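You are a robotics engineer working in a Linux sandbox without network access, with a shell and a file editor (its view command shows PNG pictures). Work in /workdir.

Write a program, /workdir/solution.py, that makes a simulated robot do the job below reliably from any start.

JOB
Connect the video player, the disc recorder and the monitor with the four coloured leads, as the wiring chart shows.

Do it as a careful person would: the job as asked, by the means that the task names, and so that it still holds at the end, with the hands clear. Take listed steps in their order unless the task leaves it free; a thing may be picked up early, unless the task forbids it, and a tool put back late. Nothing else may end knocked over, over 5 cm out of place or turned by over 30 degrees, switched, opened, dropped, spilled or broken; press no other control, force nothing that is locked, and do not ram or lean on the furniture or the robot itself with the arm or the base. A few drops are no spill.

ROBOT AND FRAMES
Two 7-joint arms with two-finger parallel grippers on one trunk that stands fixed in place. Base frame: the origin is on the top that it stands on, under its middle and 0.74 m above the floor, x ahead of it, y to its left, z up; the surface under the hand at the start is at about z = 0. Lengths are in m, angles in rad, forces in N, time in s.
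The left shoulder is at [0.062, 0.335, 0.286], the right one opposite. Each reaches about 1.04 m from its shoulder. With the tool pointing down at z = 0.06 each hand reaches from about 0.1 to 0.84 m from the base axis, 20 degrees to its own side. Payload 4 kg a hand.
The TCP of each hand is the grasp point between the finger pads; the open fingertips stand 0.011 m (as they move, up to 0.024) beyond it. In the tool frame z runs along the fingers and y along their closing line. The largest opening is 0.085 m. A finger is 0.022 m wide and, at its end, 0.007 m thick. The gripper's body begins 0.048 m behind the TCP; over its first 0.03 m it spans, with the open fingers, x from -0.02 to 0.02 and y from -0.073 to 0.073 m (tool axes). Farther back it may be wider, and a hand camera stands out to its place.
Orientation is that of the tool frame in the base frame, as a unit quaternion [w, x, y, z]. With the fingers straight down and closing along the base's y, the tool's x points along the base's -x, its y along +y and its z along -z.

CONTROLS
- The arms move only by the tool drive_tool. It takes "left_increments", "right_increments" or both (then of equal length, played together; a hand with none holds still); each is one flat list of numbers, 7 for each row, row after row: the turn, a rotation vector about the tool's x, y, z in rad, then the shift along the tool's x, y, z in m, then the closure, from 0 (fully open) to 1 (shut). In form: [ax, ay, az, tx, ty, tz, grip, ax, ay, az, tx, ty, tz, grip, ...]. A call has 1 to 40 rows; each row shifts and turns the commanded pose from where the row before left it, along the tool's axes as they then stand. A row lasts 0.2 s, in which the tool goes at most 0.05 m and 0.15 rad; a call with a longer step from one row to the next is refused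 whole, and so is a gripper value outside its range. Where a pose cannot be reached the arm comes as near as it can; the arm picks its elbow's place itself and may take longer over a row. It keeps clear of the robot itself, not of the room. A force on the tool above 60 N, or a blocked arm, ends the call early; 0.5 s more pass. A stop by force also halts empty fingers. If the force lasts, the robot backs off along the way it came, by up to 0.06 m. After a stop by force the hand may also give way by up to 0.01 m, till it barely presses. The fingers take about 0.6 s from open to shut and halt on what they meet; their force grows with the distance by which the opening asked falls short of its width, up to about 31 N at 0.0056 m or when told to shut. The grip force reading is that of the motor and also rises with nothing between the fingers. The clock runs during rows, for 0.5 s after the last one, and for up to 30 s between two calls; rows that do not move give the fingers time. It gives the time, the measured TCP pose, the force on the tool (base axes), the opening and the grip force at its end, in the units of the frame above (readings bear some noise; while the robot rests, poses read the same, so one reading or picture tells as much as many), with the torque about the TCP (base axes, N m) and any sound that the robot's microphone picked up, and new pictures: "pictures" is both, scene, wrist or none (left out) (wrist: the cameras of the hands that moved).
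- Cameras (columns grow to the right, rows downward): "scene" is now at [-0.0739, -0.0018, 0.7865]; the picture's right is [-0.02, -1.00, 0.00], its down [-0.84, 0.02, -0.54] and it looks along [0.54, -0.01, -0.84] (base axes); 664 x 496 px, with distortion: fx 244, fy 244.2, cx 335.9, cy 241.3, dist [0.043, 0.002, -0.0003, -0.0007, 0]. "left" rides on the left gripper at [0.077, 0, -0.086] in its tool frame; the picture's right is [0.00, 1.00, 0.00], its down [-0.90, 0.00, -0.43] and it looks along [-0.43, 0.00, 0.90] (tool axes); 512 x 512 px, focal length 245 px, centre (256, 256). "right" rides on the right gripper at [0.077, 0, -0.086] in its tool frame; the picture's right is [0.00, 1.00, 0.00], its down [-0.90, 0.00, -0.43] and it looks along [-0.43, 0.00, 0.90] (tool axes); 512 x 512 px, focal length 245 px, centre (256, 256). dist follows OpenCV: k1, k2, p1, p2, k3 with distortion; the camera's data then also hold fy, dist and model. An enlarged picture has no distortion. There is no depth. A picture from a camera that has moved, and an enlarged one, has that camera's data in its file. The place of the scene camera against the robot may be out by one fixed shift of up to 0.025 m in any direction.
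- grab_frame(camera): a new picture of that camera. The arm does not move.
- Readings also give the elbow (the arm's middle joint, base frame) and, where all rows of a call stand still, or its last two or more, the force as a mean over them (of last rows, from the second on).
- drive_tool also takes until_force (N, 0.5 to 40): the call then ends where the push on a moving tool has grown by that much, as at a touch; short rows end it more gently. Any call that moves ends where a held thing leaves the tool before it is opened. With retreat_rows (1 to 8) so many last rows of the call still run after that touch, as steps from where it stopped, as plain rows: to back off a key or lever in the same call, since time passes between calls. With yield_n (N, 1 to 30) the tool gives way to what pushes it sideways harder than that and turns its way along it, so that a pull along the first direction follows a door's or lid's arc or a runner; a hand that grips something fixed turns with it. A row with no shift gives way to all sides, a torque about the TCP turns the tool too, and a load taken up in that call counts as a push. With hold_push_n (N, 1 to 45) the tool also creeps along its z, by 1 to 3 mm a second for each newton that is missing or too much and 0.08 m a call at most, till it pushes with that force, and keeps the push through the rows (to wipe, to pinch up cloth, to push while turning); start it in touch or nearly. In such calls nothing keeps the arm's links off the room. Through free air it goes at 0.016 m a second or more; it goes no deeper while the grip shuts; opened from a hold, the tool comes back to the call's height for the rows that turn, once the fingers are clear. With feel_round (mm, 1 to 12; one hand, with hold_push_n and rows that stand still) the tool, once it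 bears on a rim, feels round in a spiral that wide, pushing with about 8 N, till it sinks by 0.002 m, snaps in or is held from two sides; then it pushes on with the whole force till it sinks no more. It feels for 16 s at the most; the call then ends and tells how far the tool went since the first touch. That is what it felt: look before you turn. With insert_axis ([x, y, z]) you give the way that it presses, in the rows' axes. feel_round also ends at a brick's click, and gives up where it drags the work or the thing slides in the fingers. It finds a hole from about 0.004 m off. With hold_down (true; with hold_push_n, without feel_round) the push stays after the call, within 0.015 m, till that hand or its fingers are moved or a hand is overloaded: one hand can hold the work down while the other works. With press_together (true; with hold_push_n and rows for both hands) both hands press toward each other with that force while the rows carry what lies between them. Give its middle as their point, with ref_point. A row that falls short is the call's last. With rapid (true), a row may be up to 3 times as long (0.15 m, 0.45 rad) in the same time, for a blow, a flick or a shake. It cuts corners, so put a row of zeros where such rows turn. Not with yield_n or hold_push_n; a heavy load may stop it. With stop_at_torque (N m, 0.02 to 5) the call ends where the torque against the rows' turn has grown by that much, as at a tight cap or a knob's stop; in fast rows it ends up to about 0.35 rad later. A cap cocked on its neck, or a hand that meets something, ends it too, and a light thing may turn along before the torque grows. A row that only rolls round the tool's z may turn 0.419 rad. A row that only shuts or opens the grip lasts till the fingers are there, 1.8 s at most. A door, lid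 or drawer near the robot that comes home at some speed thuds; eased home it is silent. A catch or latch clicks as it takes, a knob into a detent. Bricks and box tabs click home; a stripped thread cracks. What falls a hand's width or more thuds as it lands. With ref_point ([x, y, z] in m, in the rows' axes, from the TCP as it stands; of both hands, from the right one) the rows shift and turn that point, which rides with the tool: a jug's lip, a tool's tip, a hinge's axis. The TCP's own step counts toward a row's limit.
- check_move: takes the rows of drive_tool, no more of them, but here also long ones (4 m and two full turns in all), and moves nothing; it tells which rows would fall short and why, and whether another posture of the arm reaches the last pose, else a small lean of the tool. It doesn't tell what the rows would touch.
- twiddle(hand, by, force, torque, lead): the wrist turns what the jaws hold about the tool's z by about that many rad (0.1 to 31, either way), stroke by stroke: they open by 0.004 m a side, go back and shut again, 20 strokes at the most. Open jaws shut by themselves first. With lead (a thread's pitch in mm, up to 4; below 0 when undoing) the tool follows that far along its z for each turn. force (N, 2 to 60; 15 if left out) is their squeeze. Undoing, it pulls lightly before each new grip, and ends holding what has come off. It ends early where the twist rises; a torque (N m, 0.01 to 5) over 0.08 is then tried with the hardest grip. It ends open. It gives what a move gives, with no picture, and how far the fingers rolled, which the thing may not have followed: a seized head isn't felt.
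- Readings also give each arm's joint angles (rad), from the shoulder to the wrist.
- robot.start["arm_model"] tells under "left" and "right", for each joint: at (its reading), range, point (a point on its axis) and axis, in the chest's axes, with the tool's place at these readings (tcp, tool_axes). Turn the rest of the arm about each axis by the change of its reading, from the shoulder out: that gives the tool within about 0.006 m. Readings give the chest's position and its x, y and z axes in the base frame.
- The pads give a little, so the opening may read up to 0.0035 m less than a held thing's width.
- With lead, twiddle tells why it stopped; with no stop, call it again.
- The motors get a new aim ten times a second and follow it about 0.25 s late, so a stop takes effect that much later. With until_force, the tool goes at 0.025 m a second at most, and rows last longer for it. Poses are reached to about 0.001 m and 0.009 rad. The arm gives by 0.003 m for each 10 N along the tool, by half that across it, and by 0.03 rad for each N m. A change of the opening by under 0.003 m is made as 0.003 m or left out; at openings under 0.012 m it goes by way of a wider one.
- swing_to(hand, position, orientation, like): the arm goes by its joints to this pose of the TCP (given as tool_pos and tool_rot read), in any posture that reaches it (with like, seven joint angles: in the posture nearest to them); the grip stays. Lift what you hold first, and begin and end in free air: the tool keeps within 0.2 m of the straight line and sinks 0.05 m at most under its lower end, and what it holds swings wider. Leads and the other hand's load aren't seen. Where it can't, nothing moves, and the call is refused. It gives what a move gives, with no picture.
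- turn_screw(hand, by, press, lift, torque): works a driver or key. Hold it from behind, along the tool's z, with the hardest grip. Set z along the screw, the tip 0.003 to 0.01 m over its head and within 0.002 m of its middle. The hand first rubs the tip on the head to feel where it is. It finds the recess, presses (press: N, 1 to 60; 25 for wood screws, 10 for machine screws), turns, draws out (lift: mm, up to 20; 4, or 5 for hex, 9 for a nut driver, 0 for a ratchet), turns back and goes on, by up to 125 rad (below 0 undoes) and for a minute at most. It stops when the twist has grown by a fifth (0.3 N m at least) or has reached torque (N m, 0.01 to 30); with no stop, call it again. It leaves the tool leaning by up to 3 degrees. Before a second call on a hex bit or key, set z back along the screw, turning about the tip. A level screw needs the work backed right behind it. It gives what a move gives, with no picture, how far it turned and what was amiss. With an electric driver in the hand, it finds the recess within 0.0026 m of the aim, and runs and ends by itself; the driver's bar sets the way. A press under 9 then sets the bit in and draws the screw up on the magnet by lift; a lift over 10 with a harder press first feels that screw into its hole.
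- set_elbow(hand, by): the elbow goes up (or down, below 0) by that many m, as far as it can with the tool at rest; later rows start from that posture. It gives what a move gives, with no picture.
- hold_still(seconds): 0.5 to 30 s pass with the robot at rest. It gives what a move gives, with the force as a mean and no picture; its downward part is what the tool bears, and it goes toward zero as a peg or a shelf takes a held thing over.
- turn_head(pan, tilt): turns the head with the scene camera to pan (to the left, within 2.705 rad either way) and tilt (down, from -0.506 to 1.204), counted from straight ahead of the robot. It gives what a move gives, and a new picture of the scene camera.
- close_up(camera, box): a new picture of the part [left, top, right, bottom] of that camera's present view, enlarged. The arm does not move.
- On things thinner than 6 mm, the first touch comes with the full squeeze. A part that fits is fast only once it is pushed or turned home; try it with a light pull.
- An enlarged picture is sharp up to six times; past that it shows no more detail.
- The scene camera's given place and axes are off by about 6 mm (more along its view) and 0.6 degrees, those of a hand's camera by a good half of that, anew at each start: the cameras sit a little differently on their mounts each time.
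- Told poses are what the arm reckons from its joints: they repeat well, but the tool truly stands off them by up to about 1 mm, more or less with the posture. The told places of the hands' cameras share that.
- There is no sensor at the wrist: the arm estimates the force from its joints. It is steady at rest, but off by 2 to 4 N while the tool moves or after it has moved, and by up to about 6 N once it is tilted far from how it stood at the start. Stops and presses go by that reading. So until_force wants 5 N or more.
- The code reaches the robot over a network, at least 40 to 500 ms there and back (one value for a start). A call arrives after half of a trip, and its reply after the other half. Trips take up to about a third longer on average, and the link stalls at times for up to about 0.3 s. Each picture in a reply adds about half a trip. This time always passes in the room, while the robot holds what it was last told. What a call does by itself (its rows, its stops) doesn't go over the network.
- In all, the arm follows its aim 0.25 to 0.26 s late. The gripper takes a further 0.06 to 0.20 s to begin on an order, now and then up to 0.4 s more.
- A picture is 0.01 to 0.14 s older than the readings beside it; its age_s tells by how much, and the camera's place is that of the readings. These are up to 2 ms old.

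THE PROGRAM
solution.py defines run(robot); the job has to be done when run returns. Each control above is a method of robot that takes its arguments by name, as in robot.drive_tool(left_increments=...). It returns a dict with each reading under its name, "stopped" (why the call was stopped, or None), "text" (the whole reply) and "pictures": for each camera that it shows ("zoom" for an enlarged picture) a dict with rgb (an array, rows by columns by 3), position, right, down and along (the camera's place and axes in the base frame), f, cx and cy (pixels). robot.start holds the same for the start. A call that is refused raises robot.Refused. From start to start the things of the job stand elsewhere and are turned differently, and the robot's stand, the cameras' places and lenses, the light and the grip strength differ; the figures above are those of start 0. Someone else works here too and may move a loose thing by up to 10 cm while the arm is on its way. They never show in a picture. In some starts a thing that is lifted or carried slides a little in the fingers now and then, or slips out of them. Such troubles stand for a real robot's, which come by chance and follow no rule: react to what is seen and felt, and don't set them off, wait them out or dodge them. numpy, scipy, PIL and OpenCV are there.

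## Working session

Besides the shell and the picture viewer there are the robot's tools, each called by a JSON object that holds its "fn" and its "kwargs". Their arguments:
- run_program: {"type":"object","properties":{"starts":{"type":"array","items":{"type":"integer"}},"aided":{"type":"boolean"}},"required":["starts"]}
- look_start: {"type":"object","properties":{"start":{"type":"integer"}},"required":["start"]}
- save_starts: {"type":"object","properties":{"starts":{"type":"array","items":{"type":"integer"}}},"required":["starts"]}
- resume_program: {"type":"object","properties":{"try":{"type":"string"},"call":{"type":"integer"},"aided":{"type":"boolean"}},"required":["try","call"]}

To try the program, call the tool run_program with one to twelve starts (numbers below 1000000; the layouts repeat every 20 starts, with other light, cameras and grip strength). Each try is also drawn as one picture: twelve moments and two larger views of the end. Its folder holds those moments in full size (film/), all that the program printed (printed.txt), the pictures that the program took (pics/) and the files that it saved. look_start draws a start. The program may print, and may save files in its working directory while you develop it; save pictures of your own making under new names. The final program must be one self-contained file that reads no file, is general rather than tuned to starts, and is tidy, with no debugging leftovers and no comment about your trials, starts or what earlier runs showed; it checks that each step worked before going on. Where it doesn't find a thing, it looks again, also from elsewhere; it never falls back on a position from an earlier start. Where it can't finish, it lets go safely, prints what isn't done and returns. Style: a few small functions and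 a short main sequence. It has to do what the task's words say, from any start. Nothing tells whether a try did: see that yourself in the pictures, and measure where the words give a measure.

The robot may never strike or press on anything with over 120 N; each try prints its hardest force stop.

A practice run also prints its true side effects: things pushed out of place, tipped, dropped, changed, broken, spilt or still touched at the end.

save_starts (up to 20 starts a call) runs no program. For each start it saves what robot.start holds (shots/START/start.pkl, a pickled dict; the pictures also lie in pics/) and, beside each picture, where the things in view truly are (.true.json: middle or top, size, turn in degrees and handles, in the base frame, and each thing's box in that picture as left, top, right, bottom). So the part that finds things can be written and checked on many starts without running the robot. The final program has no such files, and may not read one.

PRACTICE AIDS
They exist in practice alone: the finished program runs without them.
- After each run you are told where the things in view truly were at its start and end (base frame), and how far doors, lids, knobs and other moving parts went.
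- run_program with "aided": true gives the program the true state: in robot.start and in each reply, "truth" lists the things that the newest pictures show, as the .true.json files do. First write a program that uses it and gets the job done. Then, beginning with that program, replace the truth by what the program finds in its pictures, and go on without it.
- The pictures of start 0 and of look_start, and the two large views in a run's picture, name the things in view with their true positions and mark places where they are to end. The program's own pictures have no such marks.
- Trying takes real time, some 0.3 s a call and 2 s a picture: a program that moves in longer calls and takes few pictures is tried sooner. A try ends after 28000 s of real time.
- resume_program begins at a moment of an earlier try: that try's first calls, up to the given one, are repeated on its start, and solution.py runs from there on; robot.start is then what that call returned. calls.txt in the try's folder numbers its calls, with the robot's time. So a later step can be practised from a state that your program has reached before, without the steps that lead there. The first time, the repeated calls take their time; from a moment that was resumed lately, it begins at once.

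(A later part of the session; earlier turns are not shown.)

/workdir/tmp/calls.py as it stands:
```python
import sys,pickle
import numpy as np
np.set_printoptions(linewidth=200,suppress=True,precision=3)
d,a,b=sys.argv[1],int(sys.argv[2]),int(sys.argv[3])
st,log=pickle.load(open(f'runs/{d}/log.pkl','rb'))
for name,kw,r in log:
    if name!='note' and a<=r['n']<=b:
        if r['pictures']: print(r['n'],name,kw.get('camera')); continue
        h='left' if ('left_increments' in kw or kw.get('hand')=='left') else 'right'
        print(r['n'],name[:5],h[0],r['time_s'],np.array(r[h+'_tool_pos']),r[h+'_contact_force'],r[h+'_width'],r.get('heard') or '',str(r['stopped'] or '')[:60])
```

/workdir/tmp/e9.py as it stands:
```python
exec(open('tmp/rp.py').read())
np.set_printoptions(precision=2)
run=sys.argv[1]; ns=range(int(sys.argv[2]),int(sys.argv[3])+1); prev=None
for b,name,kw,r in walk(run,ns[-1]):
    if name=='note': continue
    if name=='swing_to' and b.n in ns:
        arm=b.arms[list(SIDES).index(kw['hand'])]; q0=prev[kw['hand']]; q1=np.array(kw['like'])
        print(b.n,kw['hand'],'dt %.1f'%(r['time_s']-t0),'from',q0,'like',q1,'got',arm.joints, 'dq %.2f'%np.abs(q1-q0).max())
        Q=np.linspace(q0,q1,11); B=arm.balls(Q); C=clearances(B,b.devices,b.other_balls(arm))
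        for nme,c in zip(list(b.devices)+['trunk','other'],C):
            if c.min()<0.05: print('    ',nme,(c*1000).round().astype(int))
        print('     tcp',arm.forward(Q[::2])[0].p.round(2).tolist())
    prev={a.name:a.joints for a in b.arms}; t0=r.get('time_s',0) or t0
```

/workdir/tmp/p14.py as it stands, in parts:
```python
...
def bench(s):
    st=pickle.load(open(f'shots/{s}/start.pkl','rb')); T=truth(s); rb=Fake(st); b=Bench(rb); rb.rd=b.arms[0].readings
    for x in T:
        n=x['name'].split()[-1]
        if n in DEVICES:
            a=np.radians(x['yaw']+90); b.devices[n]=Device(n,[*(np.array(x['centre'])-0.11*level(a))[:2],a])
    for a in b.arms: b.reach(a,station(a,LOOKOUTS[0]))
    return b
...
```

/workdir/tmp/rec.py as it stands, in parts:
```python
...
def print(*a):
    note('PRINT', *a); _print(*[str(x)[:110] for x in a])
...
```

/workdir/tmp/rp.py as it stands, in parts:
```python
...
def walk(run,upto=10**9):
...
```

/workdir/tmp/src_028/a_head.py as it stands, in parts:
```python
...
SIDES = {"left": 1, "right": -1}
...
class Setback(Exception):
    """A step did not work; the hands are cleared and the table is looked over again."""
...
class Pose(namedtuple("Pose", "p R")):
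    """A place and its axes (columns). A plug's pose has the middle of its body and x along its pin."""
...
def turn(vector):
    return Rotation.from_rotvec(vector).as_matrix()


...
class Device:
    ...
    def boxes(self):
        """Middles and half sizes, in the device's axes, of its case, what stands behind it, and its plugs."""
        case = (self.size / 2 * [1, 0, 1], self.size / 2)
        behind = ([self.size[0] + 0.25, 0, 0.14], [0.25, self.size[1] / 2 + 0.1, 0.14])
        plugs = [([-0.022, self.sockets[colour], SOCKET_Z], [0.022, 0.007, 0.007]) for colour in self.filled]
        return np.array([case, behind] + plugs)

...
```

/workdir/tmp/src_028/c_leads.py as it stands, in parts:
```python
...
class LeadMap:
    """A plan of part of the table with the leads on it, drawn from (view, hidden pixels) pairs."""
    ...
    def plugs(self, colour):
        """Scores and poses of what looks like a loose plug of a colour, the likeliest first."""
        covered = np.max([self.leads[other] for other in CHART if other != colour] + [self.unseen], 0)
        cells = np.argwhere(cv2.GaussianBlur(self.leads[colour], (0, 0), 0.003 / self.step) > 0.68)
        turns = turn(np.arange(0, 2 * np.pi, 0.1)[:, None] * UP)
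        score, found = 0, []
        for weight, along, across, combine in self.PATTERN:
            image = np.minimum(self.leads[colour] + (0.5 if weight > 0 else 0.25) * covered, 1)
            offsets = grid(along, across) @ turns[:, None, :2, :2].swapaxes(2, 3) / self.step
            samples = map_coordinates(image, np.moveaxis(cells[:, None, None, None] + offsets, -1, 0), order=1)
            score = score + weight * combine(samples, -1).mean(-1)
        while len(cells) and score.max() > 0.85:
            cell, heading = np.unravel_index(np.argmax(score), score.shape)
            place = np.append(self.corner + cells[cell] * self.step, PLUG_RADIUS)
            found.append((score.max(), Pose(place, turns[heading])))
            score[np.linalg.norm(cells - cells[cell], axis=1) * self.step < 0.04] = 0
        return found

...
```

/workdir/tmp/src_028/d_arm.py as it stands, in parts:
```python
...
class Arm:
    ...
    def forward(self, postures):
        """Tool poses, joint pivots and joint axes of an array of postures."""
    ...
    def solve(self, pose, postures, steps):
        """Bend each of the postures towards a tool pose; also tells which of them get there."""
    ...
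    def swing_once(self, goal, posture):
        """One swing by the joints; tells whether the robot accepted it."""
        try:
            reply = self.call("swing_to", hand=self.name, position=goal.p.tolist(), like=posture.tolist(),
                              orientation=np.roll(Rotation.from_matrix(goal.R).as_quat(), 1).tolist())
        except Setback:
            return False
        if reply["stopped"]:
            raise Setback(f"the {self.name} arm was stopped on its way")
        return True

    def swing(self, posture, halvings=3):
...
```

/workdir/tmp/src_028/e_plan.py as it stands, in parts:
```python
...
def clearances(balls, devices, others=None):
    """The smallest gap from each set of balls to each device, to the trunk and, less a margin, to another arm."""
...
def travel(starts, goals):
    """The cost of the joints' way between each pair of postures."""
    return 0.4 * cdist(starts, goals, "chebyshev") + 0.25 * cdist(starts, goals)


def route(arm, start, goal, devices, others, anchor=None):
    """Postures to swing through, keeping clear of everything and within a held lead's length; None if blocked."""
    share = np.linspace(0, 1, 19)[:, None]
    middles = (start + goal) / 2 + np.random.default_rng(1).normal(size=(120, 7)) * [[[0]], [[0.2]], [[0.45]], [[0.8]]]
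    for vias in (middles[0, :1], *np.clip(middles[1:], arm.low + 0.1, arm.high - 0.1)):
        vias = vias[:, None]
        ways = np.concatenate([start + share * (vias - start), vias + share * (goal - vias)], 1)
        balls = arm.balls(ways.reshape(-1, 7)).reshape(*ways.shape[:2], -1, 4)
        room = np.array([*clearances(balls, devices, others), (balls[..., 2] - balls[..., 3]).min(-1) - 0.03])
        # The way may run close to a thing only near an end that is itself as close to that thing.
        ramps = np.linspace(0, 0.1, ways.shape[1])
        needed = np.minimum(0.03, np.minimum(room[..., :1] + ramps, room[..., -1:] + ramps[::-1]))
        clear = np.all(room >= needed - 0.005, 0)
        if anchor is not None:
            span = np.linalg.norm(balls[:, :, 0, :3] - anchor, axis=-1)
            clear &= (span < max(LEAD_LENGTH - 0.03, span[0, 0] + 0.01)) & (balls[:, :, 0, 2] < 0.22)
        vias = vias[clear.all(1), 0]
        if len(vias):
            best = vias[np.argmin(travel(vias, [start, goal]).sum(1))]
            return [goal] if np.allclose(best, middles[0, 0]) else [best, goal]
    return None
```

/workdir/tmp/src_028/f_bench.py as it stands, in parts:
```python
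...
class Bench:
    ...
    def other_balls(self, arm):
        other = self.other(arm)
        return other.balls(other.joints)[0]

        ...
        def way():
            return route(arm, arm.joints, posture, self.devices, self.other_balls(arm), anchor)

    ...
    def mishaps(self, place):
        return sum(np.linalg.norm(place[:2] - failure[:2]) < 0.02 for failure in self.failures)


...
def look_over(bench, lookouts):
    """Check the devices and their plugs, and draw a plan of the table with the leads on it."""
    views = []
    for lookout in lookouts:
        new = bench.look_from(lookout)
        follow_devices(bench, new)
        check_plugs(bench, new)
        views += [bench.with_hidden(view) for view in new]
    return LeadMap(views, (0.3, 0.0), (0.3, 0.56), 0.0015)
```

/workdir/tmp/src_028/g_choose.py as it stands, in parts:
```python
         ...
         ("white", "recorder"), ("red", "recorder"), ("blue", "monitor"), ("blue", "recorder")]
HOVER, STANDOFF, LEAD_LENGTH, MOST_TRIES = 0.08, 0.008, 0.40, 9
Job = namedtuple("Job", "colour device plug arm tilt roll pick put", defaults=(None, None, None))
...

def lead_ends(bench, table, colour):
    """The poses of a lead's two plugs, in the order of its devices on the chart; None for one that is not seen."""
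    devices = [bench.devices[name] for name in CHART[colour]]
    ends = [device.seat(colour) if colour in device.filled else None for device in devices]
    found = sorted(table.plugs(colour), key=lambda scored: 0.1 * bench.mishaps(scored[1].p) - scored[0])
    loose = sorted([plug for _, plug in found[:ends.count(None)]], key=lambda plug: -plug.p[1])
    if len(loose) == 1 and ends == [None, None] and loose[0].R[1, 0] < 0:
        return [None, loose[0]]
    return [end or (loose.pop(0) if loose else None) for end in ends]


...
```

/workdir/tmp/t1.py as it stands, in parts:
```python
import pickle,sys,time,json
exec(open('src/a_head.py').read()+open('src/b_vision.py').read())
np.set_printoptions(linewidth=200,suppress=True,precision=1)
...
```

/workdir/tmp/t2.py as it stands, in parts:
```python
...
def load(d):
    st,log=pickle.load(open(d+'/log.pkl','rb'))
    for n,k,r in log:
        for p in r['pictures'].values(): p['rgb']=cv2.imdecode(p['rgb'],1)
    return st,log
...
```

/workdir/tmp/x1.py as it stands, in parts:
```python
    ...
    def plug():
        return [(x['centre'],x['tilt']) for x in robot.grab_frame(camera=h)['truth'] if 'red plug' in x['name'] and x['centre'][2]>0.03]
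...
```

```bash
cd /workdir && awk '$1>=286 && $1<=366' runs/028_start53/notes.txt | cut -c1-170; python tmp/calls.py 028_start53 293 311; python tmp/calls.py 028_start53 352 362; grep -h survey runs/028*/notes.txt | cut -c1-150
```

```text
 286 t=732.8 hover [0.208 -0.357] -140 0.0500
 288 t=736.6 down [0.0005 -0.0002 -0.0001] [0.0000 1.400 1.600]
 289 t=738.0 gripped 0.0119
 289 t=738.0 hold
 297 t=760.8 brace [0.383 -0.378 0.258] [-0.0004 0.0003 0.0002] [-6.900 0.0000 23] None
 299 t=762.5 standoff 0.547 [0.0044 -0.0022 0.0000]
 301 t=768.3 push None [0.0092 0.0002 0.0008] [-8.930 3.690 3.750]
 301 t=768.3 depth -0.0067
 307 t=781.1 push None None None
 309 t=791.9 push None None None
 315 t=802.9    [refused] swing_to it found no way there; nothing moved
 321 t=819.9 PRINT Setback: the blue plug did not click into the monitor
 327 t=835.4 follow recorder 1 0.0002
 327 t=835.4 follow monitor 2 0.0044
 331 t=841.2 follow recorder 0 0.0000
 331 t=841.2 follow monitor 0 0.0000
 335 t=848.3 follow recorder 1 0.0009
 335 t=848.3 follow monitor 2 0.0043
 335 t=848.3 rank bm:2.1 br:2.1
 335 t=848.3 job blue monitor left 3.071 0.330 -0.700 [0.192 -0.376] -137 1.500
 341 t=867.2 hover [0.191 -0.375] -137 0.0500
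 343 t=870.9 down [-0.0005 0.0010 0.0002] [0.100 -1.300 1.400]
 344 t=872.3 gripped 0.0119
 344 t=872.3 hold
 348 t=881.2    [refused] swing_to it found no way there; nothing moved
 350 t=884.9    [refused] swing_to it found no way there; nothing moved
 356 t=899.8 brace [0.388 -0.381 0.258] [-0.0001 -0.0005 0.0001] [-6.100 -0.700 24] None
 358 t=901.5 standoff 0.377 [-0.0007 -0.0000 0.0000]
 360 t=909.7 push snap [0.0194 0.0002 0.0014] [-12 2.670 3.350]
 360 t=909.7 depth 0.0031
 366 t=919.5    [swing_to] stopped (left hand): the arm was blocked; the commanded pose is now the measured one | heard None
293 swing l 750.8 [ 0.249 -0.35   0.108] [1.0, 0.6, 2.0] 0.0119  
294 close_up left
295 swing r 756.4 [ 0.384 -0.378  0.308] [1.3, -1.1, -0.5] 0.0223  
296 drive r 758.0 [ 0.383 -0.378  0.263] [-1.1, -1.1, 0.5] 0.0  
297 drive r 760.8 [ 0.383 -0.378  0.258] [-6.9, 0.0, 23.3] 0.0  
298 drive l 762.5 [ 0.28  -0.354  0.059] [0.0, -0.7, 2.4] 0.0119  
299 close_up left
300 drive l 764.8 [ 0.286 -0.356  0.057] [0.2, 1.7, 1.9] 0.0119  
301 drive l 768.3 [ 0.297 -0.356  0.059] [-2.4, 0.3, 3.8] 0.0119  stopped in row 10 (left hand): it sank and bears again, or i
302 close_up left
303 drive l 769.9 [ 0.297 -0.356  0.058] [-2.4, 0.7, 3.2] 0.0223  
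304 drive l 771.5 [ 0.27  -0.358  0.055] [0.8, 1.7, 1.7] 0.0223  
305 drive l 772.7 [ 0.27  -0.358  0.056] [-1.5, -0.1, 2.2] 0.0072  
306 close_up left
307 drive l 781.1 [ 0.272 -0.361  0.052] [-23.5, 8.5, 3.0] 0.0072  
308 drive l 783.9 [ 0.272 -0.358  0.054] [-3.0, -0.4, 2.9] 0.0072  
309 drive l 791.9 [ 0.277 -0.361  0.052] [-24.5, 10.4, 5.7] 0.0081  
310 drive l 794.7 [ 0.276 -0.359  0.054] [-1.8, 0.4, 2.3] 0.0081  
311 drive l 796.3 [ 0.246 -0.357  0.056] [-0.1, -1.0, 3.9] 0.002  
352 swing l 889.7 [ 0.253 -0.353  0.108] [-0.6, 1.5, 2.8] 0.0116  
353 close_up left
354 swing r 895.4 [ 0.388 -0.38   0.308] [0.0, -1.3, -0.1] 0.022  
355 drive r 897.0 [ 0.387 -0.381  0.263] [0.3, -0.7, 0.3] 0.0  
356 drive r 899.8 [ 0.388 -0.381  0.258] [-6.1, -0.7, 23.7] 0.0  
357 drive l 901.5 [ 0.283 -0.356  0.059] [-0.4, 0.7, 2.0] 0.0116  
358 close_up left
359 drive l 903.0 [ 0.286 -0.356  0.058] [0.4, 1.4, 1.9] 0.0116  
360 drive l 909.7 [ 0.305 -0.356  0.059] [-1.7, 1.4, 3.4] 0.0116 snap stopped in row 10 (left hand): it sank and bears again, or i
361 close_up left
362 drive l 911.5 [ 0.305 -0.356  0.06 ] [-1.1, 2.1, 3.4] 0.0215  
  20 t= 37.9 survey 6 25 0.325 {recorder:[0.453 -0.0739 0.0228] monitor:[0.412 -0.320 -0.515] player:[0.443 0.266 0.0702]} [[-0.0053 0.0035 -0.0035 -0
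  21 t= 46.6 survey 6 23 0.129 {monitor:[0.447 -0.382 -0.157] player:[0.472 0.228 -0.0113] recorder:[0.473 -0.115 -0.0179]} [[0.0007 -0.0022 -0.0066 -
  25 t= 43.4 survey 6 23 0.0924 {monitor:[0.437 -0.388 0.0063] recorder:[0.469 -0.124 -0.0316] player:[0.442 0.216 -0.0156]} [[0.0009 0.0003 0.0070 0.
  22 t= 52.0 survey 6 23 0.205 {monitor:[0.459 -0.281 -0.189] player:[0.440 0.322 -0.0667] recorder:[0.475 -0.0258 0.0005]} [[-0.0042 0.0008 0.0084 0.
  24 t= 46.7 survey 6 25 0.109 {player:[0.466 0.221 0.0384] monitor:[0.440 -0.397 -0.0466] recorder:[0.459 -0.122 0.0602]} [[-0.0055 -0.0017 -0.0023 -
  20 t= 37.6 survey 6 25 0.309 {monitor:[0.432 -0.285 -0.188] player:[0.472 0.317 0.0254] recorder:[0.475 -0.0262 0.0050]} [[-0.0045 0.0001 -0.0033 0.
  20 t= 40.2 survey 6 23 0.215 {monitor:[0.474 -0.345 0.0045] player:[0.475 0.271 -0.0016] recorder:[0.475 -0.0748 -0.0013]} [[-0.0010 -0.0011 -0.0029
  20 t= 40.3 survey 6 23 0.230 {monitor:[0.474 -0.338 -0.0063] player:[0.450 0.273 0.0553] recorder:[0.475 -0.0748 -0.0012]} [[0.0031 0.0005 0.0011 -0
  21 t= 36.7 survey 6 22 0.158 {player:[0.426 0.368 -0.0045] monitor:[0.399 -0.242 -0.150] recorder:[0.416 0.0193 -0.0320]} [[-0.0010 -0.0028 0.0039 -
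  20 t= 38.9 survey 6 26 0.235 {monitor:[0.459 -0.341 -0.112] player:[0.480 0.263 0.0030] recorder:[0.456 -0.0857 0.0140]} [[0.0006 0.0021 0.0036 0.00
  19 t= 37.8 survey 5 24 0.148 {recorder:[0.358 -0.181 0.0047] monitor:[0.316 -0.441 -0.105] player:[0.350 0.161 0.144]} [[-0.0024 -0.0007 0.0031 0.00
  30 t= 57.0 survey 6 23 0.123 {monitor:[0.476 -0.445 0.0023] recorder:[0.451 -0.174 -0.0531] player:[0.451 0.175 -0.0208]} [[-0.0002 0.0008 0.0076 0.
```

```bash
cd /workdir && python - <<'E'
import re
p='src/e_plan.py'; s=open(p).read()
i=s.index('def route(')
s=s[:i]+'''def keeps_clear(balls, devices, others, anchor):
    """Which ways (way, moment, ball) keep clear of everything, fairly low, and within a held lead's length."""
    room = np.array([*clearances(balls, devices, others), (balls[..., 2] - balls[..., 3]).min(-1) - 0.03])
    # A way may run close to a thing only near an end that is itself as close to that thing.
    ramps = np.linspace(0, 0.1, balls.shape[1])
    needed = np.minimum(0.03, np.minimum(room[..., :1] + ramps, room[..., -1:] + ramps[::-1]))
    fingers = balls[:, :, 0, :3]
    clear = np.all(room >= needed - 0.005, 0) & (fingers[..., 2] < max(0.55, fingers[0, 0, 2] + 0.03))
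    if anchor is not None:
        span = np.linalg.norm(fingers - anchor, axis=-1)
        clear &= (span < max(LEAD_LENGTH - 0.03, span[0, 0] + 0.01)) & (fingers[..., 2] < 0.22)
    return clear.all(1)


def route(arm, start, goal, devices, others, anchor=None):
    """Postures to swing through on a short and clear way to a goal; None if there is no such way."""
    def clear_vias(vias, moments):
        share, bends = np.linspace(0, 1, moments)[:, None], vias[:, None]
        ways = np.concatenate([start + share * (bends - start), bends + share * (goal - bends)], 1)
        balls = arm.balls(ways.reshape(-1, 7)).reshape(*ways.shape[:2], -1, 4)
        length = np.linalg.norm(np.diff(balls[:, :, 0], axis=1), axis=-1).sum(1) + travel(vias, [start, goal]).sum(1)
        clear = keeps_clear(balls, devices, others, anchor)
        return vias[clear][np.argsort(length[clear])]

    def best_of(vias):
        likely = clear_vias(np.clip(vias, arm.low + 0.1, arm.high - 0.1), 15)[:10]
        return clear_vias(likely, 80)[:1] if len(likely) else likely

    middle, scatter = (start + goal) / 2, np.random.default_rng(1).normal(size=(150, 7))
    if len(clear_vias(middle[None], 80)):
        return [goal]
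    for spread in (0.2, 0.45, 0.8):
        for via in best_of(middle + spread * scatter):
            return [best_of(np.vstack([via, (2 * via + middle + spread * scatter) / 3]))[0], goal]
    return None

'''
open(p,'w').write(s)
p='src/a_head.py'; s=open(p).read()
s=s.replace("behind = ([self.size[0] + 0.25, 0, 0.14], [0.25, self.size[1] / 2 + 0.1, 0.14])","behind = ([self.size[0] + 0.25, 0, 0.3], [0.25, self.size[1] / 2 + 0.1, 0.3])")
open(p,'w').write(s)
E
python - <<'E'
import json,glob
for s in range(20):
    T={}
    for f in glob.glob(f'/workdir/shots/{s}/pics/*.true.json'):
        j=json.load(open(f)); j=j['things'] if isinstance(j,dict) else j
        for x in j: T[x['name']]=x
    if s==0: print(list(T))
    print(s,[(n,[round(v,2) for v in x.get('centre',x.get('top',[]))],[round(v,2) for v in x.get('size',[])]) for n,x in T.items() if 'chart' in n or 'player' in n or 'table' in n or 'cart' in n])
E
```

```text
['yellow lead', 'yellow plug', 'white lead', 'white plug', 'red lead', 'red plug', 'blue lead', 'blue plug', 'disc recorder', 'video monitor', 'video player']
0 [('video player', [0.58, 0.27, 0.05], [0.36, 0.22, 0.1])]
1 [('video player', [0.55, 0.27, 0.05], [0.36, 0.22, 0.1])]
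2 [('video player', [0.56, 0.28, 0.05], [0.36, 0.22, 0.1])]
3 [('video player', [0.57, 0.37, 0.05], [0.36, 0.22, 0.1])]
4 [('video player', [0.52, 0.27, 0.05], [0.36, 0.22, 0.1])]
5 [('video player', [0.56, 0.28, 0.05], [0.36, 0.22, 0.1])]
6 [('video player', [0.58, 0.26, 0.05], [0.36, 0.22, 0.1])]
7 [('video player', [0.56, 0.26, 0.05], [0.36, 0.22, 0.1])]
8 [('video player', [0.54, 0.31, 0.05], [0.36, 0.22, 0.1])]
9 [('video player', [0.54, 0.37, 0.05], [0.36, 0.22, 0.1])]
10 [('video player', [0.59, 0.27, 0.05], [0.36, 0.22, 0.1])]
11 [('video player', [0.55, 0.27, 0.05], [0.36, 0.22, 0.1])]
12 [('video player', [0.56, 0.28, 0.05], [0.36, 0.22, 0.1])]
13 [('video player', [0.46, 0.18, 0.05], [0.36, 0.22, 0.1])]
14 [('video player', [0.58, 0.23, 0.05], [0.36, 0.22, 0.1])]
15 [('video player', [0.56, 0.17, 0.05], [0.36, 0.22, 0.1])]
16 [('video player', [0.55, 0.21, 0.05], [0.36, 0.22, 0.1])]
17 [('video player', [0.55, 0.32, 0.05], [0.36, 0.22, 0.1])]
18 [('video player', [0.58, 0.23, 0.05], [0.36, 0.22, 0.1])]
19 [('video player', [0.58, 0.32, 0.05], [0.36, 0.22, 0.1])]
```

```bash
cd /workdir && cat tmp/e11.py; python - <<'E'
import cv2,numpy as np,glob
ims=[cv2.resize(cv2.imread(glob.glob(f'shots/{s}/pics/*scene.png')[0]),(498,372)) for s in (13,15,9,3)]
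cv2.imwrite('tmp/o.png',np.vstack([np.hstack(ims[:2]),np.hstack(ims[2:])]))
E
```

```text
exec(open('tmp/rp.py').read())
ims=[]
for run,ns in (('028_start38',(25,26)),('028_start38',(272,273)),('028_start34',(46,47))):
    V=[]
    for b,name,kw,r in walk(run,ns[1]):
        if name=='grab_frame' and b.n in ns: V.append(b.with_hidden(view_of(b,kw,r)))
    M=LeadMap(V,(0.3,0),(0.3,0.56),0.0015)
    print(run,{c:[(round(s,2),p.p[:2].round(2).tolist()) for s,p in M.plugs(c)] for c in CHART})
    ims.append(np.hstack([draw(M),cv2.resize(V[0][0].rgb.astype(np.uint8)[...,::-1],(400,400))]))
tile(ims,1)
```

View /workdir/tmp/o.png

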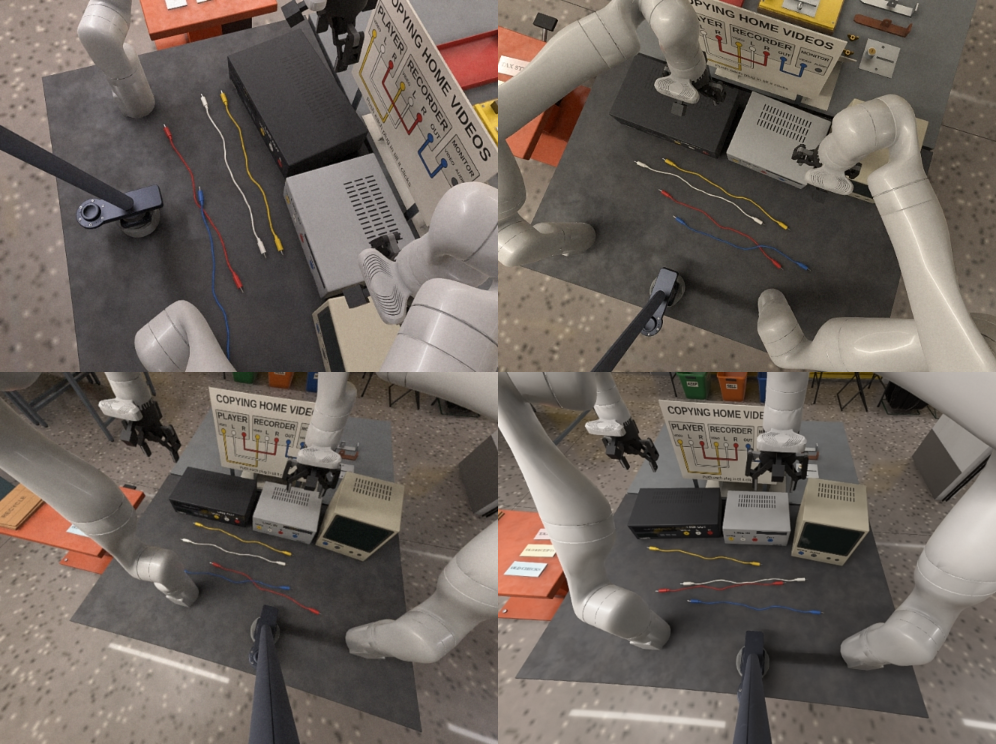

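```bash
cd /workdir && python - <<'E'
p='src/c_leads.py'; s=open(p).read()
s=s.replace("""            samples = map_coordinates(image, np.moveaxis(cells[:, None, None, None] + offsets, -1, 0), order=1)
""","""            places = np.moveaxis(cells[:, None, None, None] + offsets, -1, 0)
            samples = map_coordinates(image, places, order=1, mode="nearest")
""")
open(p,'w').write(s)
p='src/f_bench.py'; s=open(p).read()
s=s.replace("""    return LeadMap(views, (0.3, 0.0), (0.3, 0.56), 0.0015)
""","""    left, right = bench.devices["player"].place[1] + 0.24, bench.devices["monitor"].place[1] - 0.2
    return LeadMap(views, (0.3, (left + right) / 2), (0.3, (left - right) / 2), 0.0015)


""")
open(p,'w').write(s)
p='src/g_choose.py'; s=open(p).read()
s=s.replace("""    found = sorted(table.plugs(colour), key=lambda scored: 0.1 * bench.mishaps(scored[1].p) - scored[0])
    loose = sorted([plug for _, plug in found[:ends.count(None)]], key=lambda plug: -plug.p[1])
""","""    found = sorted(table.plugs(colour), key=lambda scored: 0.1 * bench.mishaps(scored[1].p) - scored[0])
    found = [plug for _, plug in found if not any(end and looks_like(plug, end) for end in ends)]
    loose = sorted(found[:ends.count(None)], key=lambda plug: -plug.p[1])
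""")
s=s.replace('''def lead_ends(''','''def looks_like(plug, seated):
    """Whether what seems to be a plug on the table is only the boot of a seated one."""
    return np.linalg.norm((plug.p - seated.p)[:2]) < 0.045 and plug.R[:, 0] @ seated.R[:, 0] > 0.7


def lead_ends(''')
s=s.replace("0.08, 0.008, 0.40, 9","0.08, 0.008, 0.40, 15")
open(p,'w').write(s)
p='src/d_arm.py'; s=open(p).read()
s=s.replace("""        if reply["stopped"]:
            raise Setback(f"the {self.name} arm was stopped on its way")
        return True
""","""        if reply["stopped"] or np.abs(self.joints - posture).max() > 0.3:
            raise Setback(f"the {self.name} arm did not get to the planned posture")
        return True
""")
open(p,'w').write(s)
E
cat > tmp/e12.py <<'E'
"""old vs new routes on the recorded moves"""
exec(open('tmp/rp.py').read())
import re
old=open('tmp/src_028/e_plan.py').read(); exec(old[old.index('def route('):].replace('def route(','def route_old('))
def stats(arm,q0,way):
    Q=np.vstack([np.linspace(a,c,40) for a,c in zip([q0]+way[:-1],way)]); P=arm.forward(Q)[0].p
    return np.linalg.norm(np.diff(P,axis=0),axis=1).sum(),P[:,2].max()
rows=[]
for run in sys.argv[1:]:
    prev=None; cur=None
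    for b,name,kw,r in walk(run):
        if name=='note': continue
        if cur and not(name=='swing_to' and kw['hand']==cur[0].name):
            arm,q0,q1,oth,n,ns=cur; cur=None
            t=time.time(); w=route(arm,q0,q1,b.devices,oth); t=time.time()-t
            wo=route_old(arm,q0,q1,b.devices,oth)
            if not w or not wo or len(w)>1 or len(wo)>1:
                print(run[4:],n,arm.name[0],ns,'new',w and (len(w),np.round(stats(arm,q0,w),2).tolist()),'old',wo and (len(wo),np.round(stats(arm,q0,wo),2).tolist()),'%.1fs'%t)
        if name=='swing_to':
            arm=b.arms[list(SIDES).index(kw['hand'])]
            if cur: cur[2]=np.array(kw['like']); cur[5]+=1
            else: cur=[arm,prev[arm.name],np.array(kw['like']),b.other_balls(arm),b.n,1]
        prev={a.name:a.joints for a in b.arms}
E
python tmp/e12.py 028_start53 028_start49 028_start55 2>&1 | tail -70
```

```text
start53 9 l 2 new (2, [0.11, 0.16]) old (2, [0.22, 0.2]) 0.4s
start53 23 r 2 new (2, [0.77, 0.34]) old (2, [1.03, 0.44]) 0.4s
start53 35 l 1 new (2, [0.63, 0.43]) old (2, [0.63, 0.43]) 0.3s
start53 46 r 2 new (2, [0.58, 0.34]) old (2, [0.6, 0.35]) 0.3s
start53 52 r 2 new (2, [0.6, 0.35]) old (2, [0.73, 0.42]) 0.4s
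start53 79 l 2 new (2, [0.58, 0.43]) old (2, [0.69, 0.45]) 0.4s
start53 91 r 2 new (2, [0.48, 0.34]) old (2, [0.53, 0.34]) 0.3s
start53 104 r 2 new (2, [0.26, 0.11]) old (2, [0.31, 0.14]) 0.3s
start53 118 r 2 new (2, [0.38, 0.34]) old (2, [0.4, 0.34]) 0.4s
start53 123 r 2 new (2, [0.27, 0.34]) old (2, [0.33, 0.34]) 0.4s
start53 144 r 2 new (2, [0.32, 0.34]) old (2, [0.33, 0.34]) 0.4s
start53 159 r 1 new (2, [0.59, 0.43]) old (2, [0.63, 0.44]) 0.4s
start53 170 l 2 new (2, [0.51, 0.34]) old (2, [0.52, 0.34]) 0.5s
start53 185 r 1 new (2, [0.56, 0.44]) old (2, [0.59, 0.44]) 0.4s
start53 196 l 2 new (2, [0.55, 0.34]) old (2, [0.56, 0.35]) 0.5s
start53 229 r 2 new (2, [0.41, 0.34]) old (2, [0.46, 0.34]) 0.4s
start53 240 r 2 new (2, [0.38, 0.34]) old (2, [0.57, 0.34]) 0.4s
start53 260 l 5 new None old (2, [2.6, 1.13]) 0.5s
start53 274 l 4 new (2, [0.95, 0.37]) old (2, [1.74, 0.9]) 0.6s
start53 282 l 4 new (2, [1.13, 0.43]) old (2, [1.3, 0.55]) 0.5s
start53 292 l 2 new (2, [0.43, 0.23]) old (2, [0.75, 0.44]) 0.8s
start53 316 l 3 new (2, [0.12, 0.14]) old (2, [0.78, 0.46]) 0.4s
start53 322 l 3 new (2, [0.85, 0.31]) old (2, [1.09, 0.46]) 0.5s
start53 337 l 4 new (2, [1.31, 0.49]) old (2, [1.36, 0.52]) 0.4s
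start53 347 l 4 new None old (2, [1.16, 0.66]) 0.6s
start53 365 l 2 new (2, [0.78, 0.43]) old (2, [0.79, 0.43]) 0.6s
start53 372 l 3 new (2, [0.81, 0.34]) old (2, [1.23, 0.62]) 0.5s
start53 390 l 4 new (2, [1.29, 0.48]) old (2, [1.36, 0.53]) 0.5s
start53 423 l 2 new (2, [0.09, 0.11]) old (2, [0.57, 0.33]) 0.5s
start53 451 r 2 new (2, [0.52, 0.43]) old (2, [0.58, 0.43]) 0.4s
start53 490 l 2 new (2, [0.65, 0.33]) old (2, [0.65, 0.33]) 0.5s
start53 507 l 2 new (2, [0.62, 0.36]) old (2, [0.65, 0.36]) 0.5s
start49 20 r 2 new (2, [0.29, 0.34]) old (2, [0.42, 0.34]) 0.3s
start49 25 r 2 new (2, [0.78, 0.37]) old (2, [0.81, 0.37]) 0.3s
start49 50 l 2 new (2, [0.45, 0.35]) old (2, [0.52, 0.35]) 0.3s
start49 62 r 2 new (2, [0.48, 0.34]) old (2, [0.51, 0.34]) 0.3s
start49 76 r 2 new (2, [0.15, 0.11]) old (2, [0.22, 0.15]) 0.3s
start49 105 r 2 new (2, [0.48, 0.38]) old (2, [0.57, 0.43]) 0.3s
start49 118 r 3 new (2, [0.84, 0.42]) old (2, [0.91, 0.53]) 0.5s
start49 134 l 2 new (2, [0.57, 0.44]) old (2, [0.57, 0.44]) 0.4s
start49 146 r 2 new (2, [0.61, 0.35]) old (2, [0.61, 0.35]) 0.4s
start49 173 r 2 new (2, [0.52, 0.34]) old (2, [0.53, 0.34]) 0.4s
start49 246 l 2 new (2, [0.5, 0.34]) old (2, [0.5, 0.34]) 0.5s
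start49 273 r 2 new (2, [0.66, 0.35]) old (2, [0.7, 0.36]) 0.5s
start49 314 l 2 new (2, [0.49, 0.36]) old (2, [0.58, 0.42]) 0.5s
start49 326 r 2 new (2, [0.29, 0.29]) old (2, [0.36, 0.29]) 0.5s
start55 42 r 2 new (2, [0.51, 0.36]) old (2, [0.6, 0.43]) 0.3s
start55 54 l 2 new (2, [0.39, 0.34]) old (2, [0.4, 0.34]) 0.3s
start55 68 r 2 new (2, [0.52, 0.35]) old (2, [0.58, 0.39]) 0.3s
start55 104 r 2 new (2, [0.34, 0.34]) old (2, [0.4, 0.34]) 0.4s
start55 153 r 2 new (2, [0.31, 0.34]) old (2, [0.36, 0.34]) 0.4s
start55 185 l 2 new (2, [0.51, 0.34]) old (2, [0.53, 0.34]) 0.4s
start55 230 r 6 new None old None 0.5s
start55 246 r 3 new (2, [0.2, 0.11]) old (2, [0.28, 0.13]) 0.5s
```

```bash
cd /workdir && python - <<'E'
p='src/e_plan.py'; s=open(p).read()
i=s.index('def route(')
s=s[:i]+'''def route(arm, start, goal, devices, others, anchor=None):
    """Postures to swing through on a short and clear way to a goal; None if there is no such way."""
    def clear_ones(vias, moments):
        knots = np.insert(vias, [0, vias.shape[1]], [start, goal], 1)
        ways = np.linspace(knots[:, :-1], knots[:, 1:], moments // (vias.shape[1] + 1), axis=2)
        balls = arm.balls(ways.reshape(-1, 7)).reshape(len(vias), -1, *arm.balls(start).shape[1:])
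        length = sum(np.linalg.norm(np.diff(way, axis=1), axis=-1).sum(1) for way in (balls[:, :, 0], 0.5 * knots))
        clear = keeps_clear(balls, devices, others, anchor)
        return vias[clear][np.argsort(length[clear])]

    def best_of(vias):
        likely = clear_ones(np.clip(vias, arm.low + 0.1, arm.high - 0.1), 30)[:10]
        return clear_ones(likely, 160)[:1] if len(likely) else []

    if len(clear_ones(np.zeros((1, 0, 7)), 160)):
        return [goal]
    random = np.random.default_rng(1)
    for shares, spread in product(([0.5], [0.15, 0.85]), (0.2, 0.45, 0.8)):
        straight = start + np.outer(shares, goal - start)
        scatter = spread * (random.normal(size=(150, 1, 7)) + random.normal(0, 0.4, (150, len(shares), 7)))
        for vias in best_of(straight + scatter):
            return [*best_of(np.vstack([[vias], (2 * vias + straight + scatter) / 3]))[0], goal]
    return None

'''
open(p,'w').write(s)
E
python tmp/e12.py 028_start53 028_start55 2>&1 | tail -70
```

```text
start53 9 l 2 new (2, [0.07, 0.16]) old (2, [0.22, 0.2]) 0.4s
start53 23 r 2 new (2, [0.76, 0.34]) old (2, [1.03, 0.44]) 0.3s
start53 35 l 1 new (2, [0.63, 0.43]) old (2, [0.63, 0.43]) 0.3s
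start53 46 r 2 new (2, [0.55, 0.34]) old (2, [0.6, 0.35]) 0.3s
start53 52 r 2 new (2, [0.61, 0.36]) old (2, [0.73, 0.42]) 0.4s
start53 79 l 2 new (2, [0.58, 0.43]) old (2, [0.69, 0.45]) 0.3s
start53 91 r 2 new (2, [0.48, 0.34]) old (2, [0.53, 0.34]) 0.4s
start53 104 r 2 new (2, [0.27, 0.11]) old (2, [0.31, 0.14]) 0.4s
start53 118 r 2 new (2, [0.37, 0.34]) old (2, [0.4, 0.34]) 0.4s
start53 123 r 2 new (2, [0.28, 0.34]) old (2, [0.33, 0.34]) 0.4s
start53 144 r 2 new (2, [0.32, 0.34]) old (2, [0.33, 0.34]) 0.4s
start53 159 r 1 new (2, [0.6, 0.44]) old (2, [0.63, 0.44]) 0.4s
start53 170 l 2 new (2, [0.48, 0.34]) old (2, [0.52, 0.34]) 0.4s
start53 185 r 1 new (2, [0.56, 0.44]) old (2, [0.59, 0.44]) 0.4s
start53 196 l 2 new (2, [0.56, 0.34]) old (2, [0.56, 0.35]) 0.4s
start53 229 r 2 new (2, [0.42, 0.34]) old (2, [0.46, 0.34]) 0.5s
start53 240 r 2 new (2, [0.37, 0.34]) old (2, [0.57, 0.34]) 0.4s
start53 260 l 5 new (3, [1.37, 0.51]) old (2, [2.6, 1.13]) 0.8s
start53 274 l 4 new (2, [1.0, 0.39]) old (2, [1.74, 0.9]) 0.4s
start53 282 l 4 new (2, [1.12, 0.41]) old (2, [1.3, 0.55]) 0.4s
start53 292 l 2 new (2, [0.43, 0.23]) old (2, [0.75, 0.44]) 0.7s
start53 316 l 3 new (2, [0.19, 0.18]) old (2, [0.78, 0.46]) 0.4s
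start53 322 l 3 new (2, [0.78, 0.29]) old (2, [1.09, 0.46]) 0.4s
start53 337 l 4 new (2, [1.2, 0.47]) old (2, [1.36, 0.52]) 0.4s
start53 347 l 4 new None old (2, [1.16, 0.66]) 1.0s
start53 365 l 2 new (2, [0.78, 0.43]) old (2, [0.79, 0.43]) 0.6s
start53 372 l 3 new (2, [0.78, 0.34]) old (2, [1.23, 0.62]) 0.5s
start53 390 l 4 new (2, [1.12, 0.36]) old (2, [1.36, 0.53]) 0.4s
start53 423 l 2 new (2, [0.1, 0.11]) old (2, [0.57, 0.33]) 0.4s
start53 451 r 2 new (2, [0.52, 0.43]) old (2, [0.58, 0.43]) 0.4s
start53 490 l 2 new (2, [0.65, 0.33]) old (2, [0.65, 0.33]) 0.4s
start53 507 l 2 new (2, [0.6, 0.34]) old (2, [0.65, 0.36]) 0.4s
start55 42 r 2 new (2, [0.5, 0.36]) old (2, [0.6, 0.43]) 0.3s
start55 54 l 2 new (2, [0.4, 0.34]) old (2, [0.4, 0.34]) 0.3s
start55 68 r 2 new (2, [0.52, 0.35]) old (2, [0.58, 0.39]) 0.3s
start55 104 r 2 new (2, [0.34, 0.34]) old (2, [0.4, 0.34]) 0.4s
start55 153 r 2 new (2, [0.32, 0.34]) old (2, [0.36, 0.34]) 0.4s
start55 185 l 2 new (2, [0.51, 0.34]) old (2, [0.53, 0.34]) 0.4s
start55 230 r 6 new (2, [0.65, 0.4]) old None 0.5s
start55 246 r 3 new (2, [0.21, 0.11]) old (2, [0.28, 0.13]) 0.4s
```

```bash
cd /workdir && python tmp/e9.py 028_start53 346 352; python tmp/e9.py 028_start53 291 293
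```

```text
347 left dt 6.9 from [ 1.41  1.06  0.46  0.85  2.39 -1.23  1.44] like [ 1.15  0.4   0.59  1.3   1.3  -1.39  0.24] got [ 1.11  0.39  0.53  1.3   1.32 -1.37  0.24] dq 1.20
     monitor [ 16  35  50  61  90 128 171 193 200 193 196]
     trunk [16 27 35 40 48 55 56 56 57 57 57]
     tcp [[0.2, -0.37, 0.11], [0.2, -0.38, 0.2], [0.21, -0.38, 0.3], [0.22, -0.37, 0.42], [0.25, -0.34, 0.54], [0.27, -0.28, 0.66]]
349 left dt 3.7 from [ 1.11  0.39  0.53  1.3   1.32 -1.37  0.24] like [ 1.16  0.61  0.16  1.48  1.65 -0.56  0.09] got [ 1.14  0.61  0.13  1.48  1.67 -0.55  0.08] dq 0.81
     tcp [[0.27, -0.28, 0.66], [0.28, -0.32, 0.6], [0.29, -0.35, 0.53], [0.3, -0.37, 0.46], [0.3, -0.38, 0.39], [0.29, -0.39, 0.32]]
351 left dt 2.4 from [ 1.14  0.61  0.13  1.48  1.67 -0.55  0.08] like [ 1.17  0.71 -0.04  1.57  1.83 -0.15  0.01] got [ 1.19  0.71 -0.02  1.57  1.79 -0.16  0.03] dq 0.40
     monitor [70 57 45 35 29 27 28 29 31 33 35]
     trunk [56 56 56 56 56 56 54 50 47 44 41]
     tcp [[0.29, -0.39, 0.32], [0.29, -0.39, 0.29], [0.29, -0.39, 0.27], [0.28, -0.38, 0.24], [0.28, -0.38, 0.21], [0.28, -0.38, 0.19]]
352 left dt 2.4 from [ 1.19  0.71 -0.02  1.57  1.79 -0.16  0.03] like [ 1.2   0.82 -0.22  1.66  1.98  0.25 -0.07] got [ 1.2   0.82 -0.22  1.66  1.94  0.26 -0.02] dq 0.41
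     monitor [34 32 31 32 34 37 41 45 49 54 58]
     trunk [42 37 34 31 29 25 20 17 14 12  9]
     tcp [[0.28, -0.38, 0.19], [0.27, -0.37, 0.17], [0.27, -0.37, 0.15], [0.26, -0.36, 0.13], [0.26, -0.36, 0.12], [0.25, -0.35, 0.11]]
292 left dt 5.9 from [ 1.36  1.05  0.42  0.88  2.42 -1.24  1.52] like [ 0.98 -0.02  0.45  2.24  2.46 -0.98  0.41] got [ 0.98 -0.02  0.46  2.23  2.47 -0.98  0.41] dq 1.36
     monitor [ 12  20  36  86 130 176 221 264 308 350 391]
     trunk [29 44 53 56 56 57 57 57 57 57 57]
     tcp [[0.22, -0.35, 0.11], [0.27, -0.28, 0.17], [0.29, -0.2, 0.21], [0.29, -0.11, 0.24], [0.26, -0.02, 0.26], [0.21, 0.05, 0.26]]
293 left dt 4.8 from [ 0.98 -0.02  0.46  2.23  2.47 -0.98  0.41] like [ 1.2   0.82 -0.23  1.68  2.    0.27 -0.08] got [ 1.21  0.81 -0.22  1.67  2.    0.26 -0.08] dq 1.25
     trunk [57 57 57 57 57 57 57 56 56 35  7]
     tcp [[0.21, 0.06, 0.26], [0.26, -0.03, 0.23], [0.29, -0.13, 0.21], [0.29, -0.22, 0.18], [0.28, -0.29, 0.15], [0.25, -0.35, 0.11]]
```

```bash
cd /workdir && cat > tmp/e13.py <<'E'
exec(open('tmp/rp.py').read())
np.set_printoptions(precision=2)
prev=None
for b,name,kw,r in walk('028_start53',352):
    if name=='note': continue
    if b.n==346: q0=b.arms[0].joints; oth=b.other_balls(b.arms[0])
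    if b.n==352: q1=np.array(kw['like'])
arm=b.arms[0]; start,goal=q0,q1
def test(vias,moments=60):
    knots = np.insert(vias, [0, vias.shape[1]], [start, goal], 1)
    ways = np.linspace(knots[:, :-1], knots[:, 1:], moments // (vias.shape[1] + 1), axis=2)
    balls = arm.balls(ways.reshape(-1, 7)).reshape(len(vias), -1, *arm.balls(start).shape[1:])
    c=keeps_clear(balls,b.devices,oth,None)
    return c.sum(), balls[c][:,:,0,2].max(1).min(initial=9)
rg=np.random.default_rng(0)
for shares, spread in product(([0.5], [0.15, 0.85],[0.33,0.67]), (0.2, 0.45, 0.8)):
    straight = start + np.outer(shares, goal - start)
    scatter = spread * (rg.normal(size=(600, 1, 7)) + rg.normal(0, 0.4, (600, len(shares), 7)))
    print(shares,spread,test(np.clip(straight+scatter,arm.low+.1,arm.high-.1)))
(a,c),(Ra,Rc)=arm.forward(np.array([start,goal]))[0]
tw=Rotation.from_matrix(Rc@Ra.T).as_rotvec()
for shares in ([0.5],[0.2,0.8],[0.2,0.5,0.8]):
  for sp in (0.03,0.08):
    s=np.array(shares)[:,None]; N=150
    P=a+s*(c-a)+rg.normal(0,sp,(N,1,3))+[0,0,0.05]
    R=np.broadcast_to(turn(s*tw)@Ra,(N,len(s),3,3))
    V,ok=arm.solve(Pose(P.reshape(-1,3),R.reshape(-1,3,3)),(start+s*(goal-start)+rg.normal(0,0.2,(N,1,7))).reshape(-1,7),8)
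    print('cart',shares,sp,test(V.reshape(N,-1,7)))
E
python tmp/e13.py
```

```text
[0.5] 0.2 (np.int64(3), np.float64(0.14188596145064897))
[0.5] 0.45 (np.int64(6), np.float64(0.19509899426634014))
[0.5] 0.8 (np.int64(1), np.float64(0.24043789844771513))
[0.15, 0.85] 0.2 (np.int64(1), np.float64(0.1302911279237861))
[0.15, 0.85] 0.45 (np.int64(1), np.float64(0.22743381920024397))
[0.15, 0.85] 0.8 (np.int64(1), np.float64(0.2902028889526579))
[0.33, 0.67] 0.2 (np.int64(2), np.float64(0.20585536121732098))
[0.33, 0.67] 0.45 (np.int64(0), np.float64(9.0))
[0.33, 0.67] 0.8 (np.int64(0), np.float64(9.0))
cart [0.5] 0.03 (np.int64(25), np.float64(0.10605043113927466))
cart [0.5] 0.08 (np.int64(10), np.float64(0.10605043113927466))
cart [0.2, 0.8] 0.03 (np.int64(19), np.float64(0.11141270088457629))
cart [0.2, 0.8] 0.08 (np.int64(7), np.float64(0.10605043113927466))
cart [0.2, 0.5, 0.8] 0.03 (np.int64(24), np.float64(0.11177401986890563))
cart [0.2, 0.5, 0.8] 0.08 (np.int64(19), np.float64(0.10605043113927466))
```

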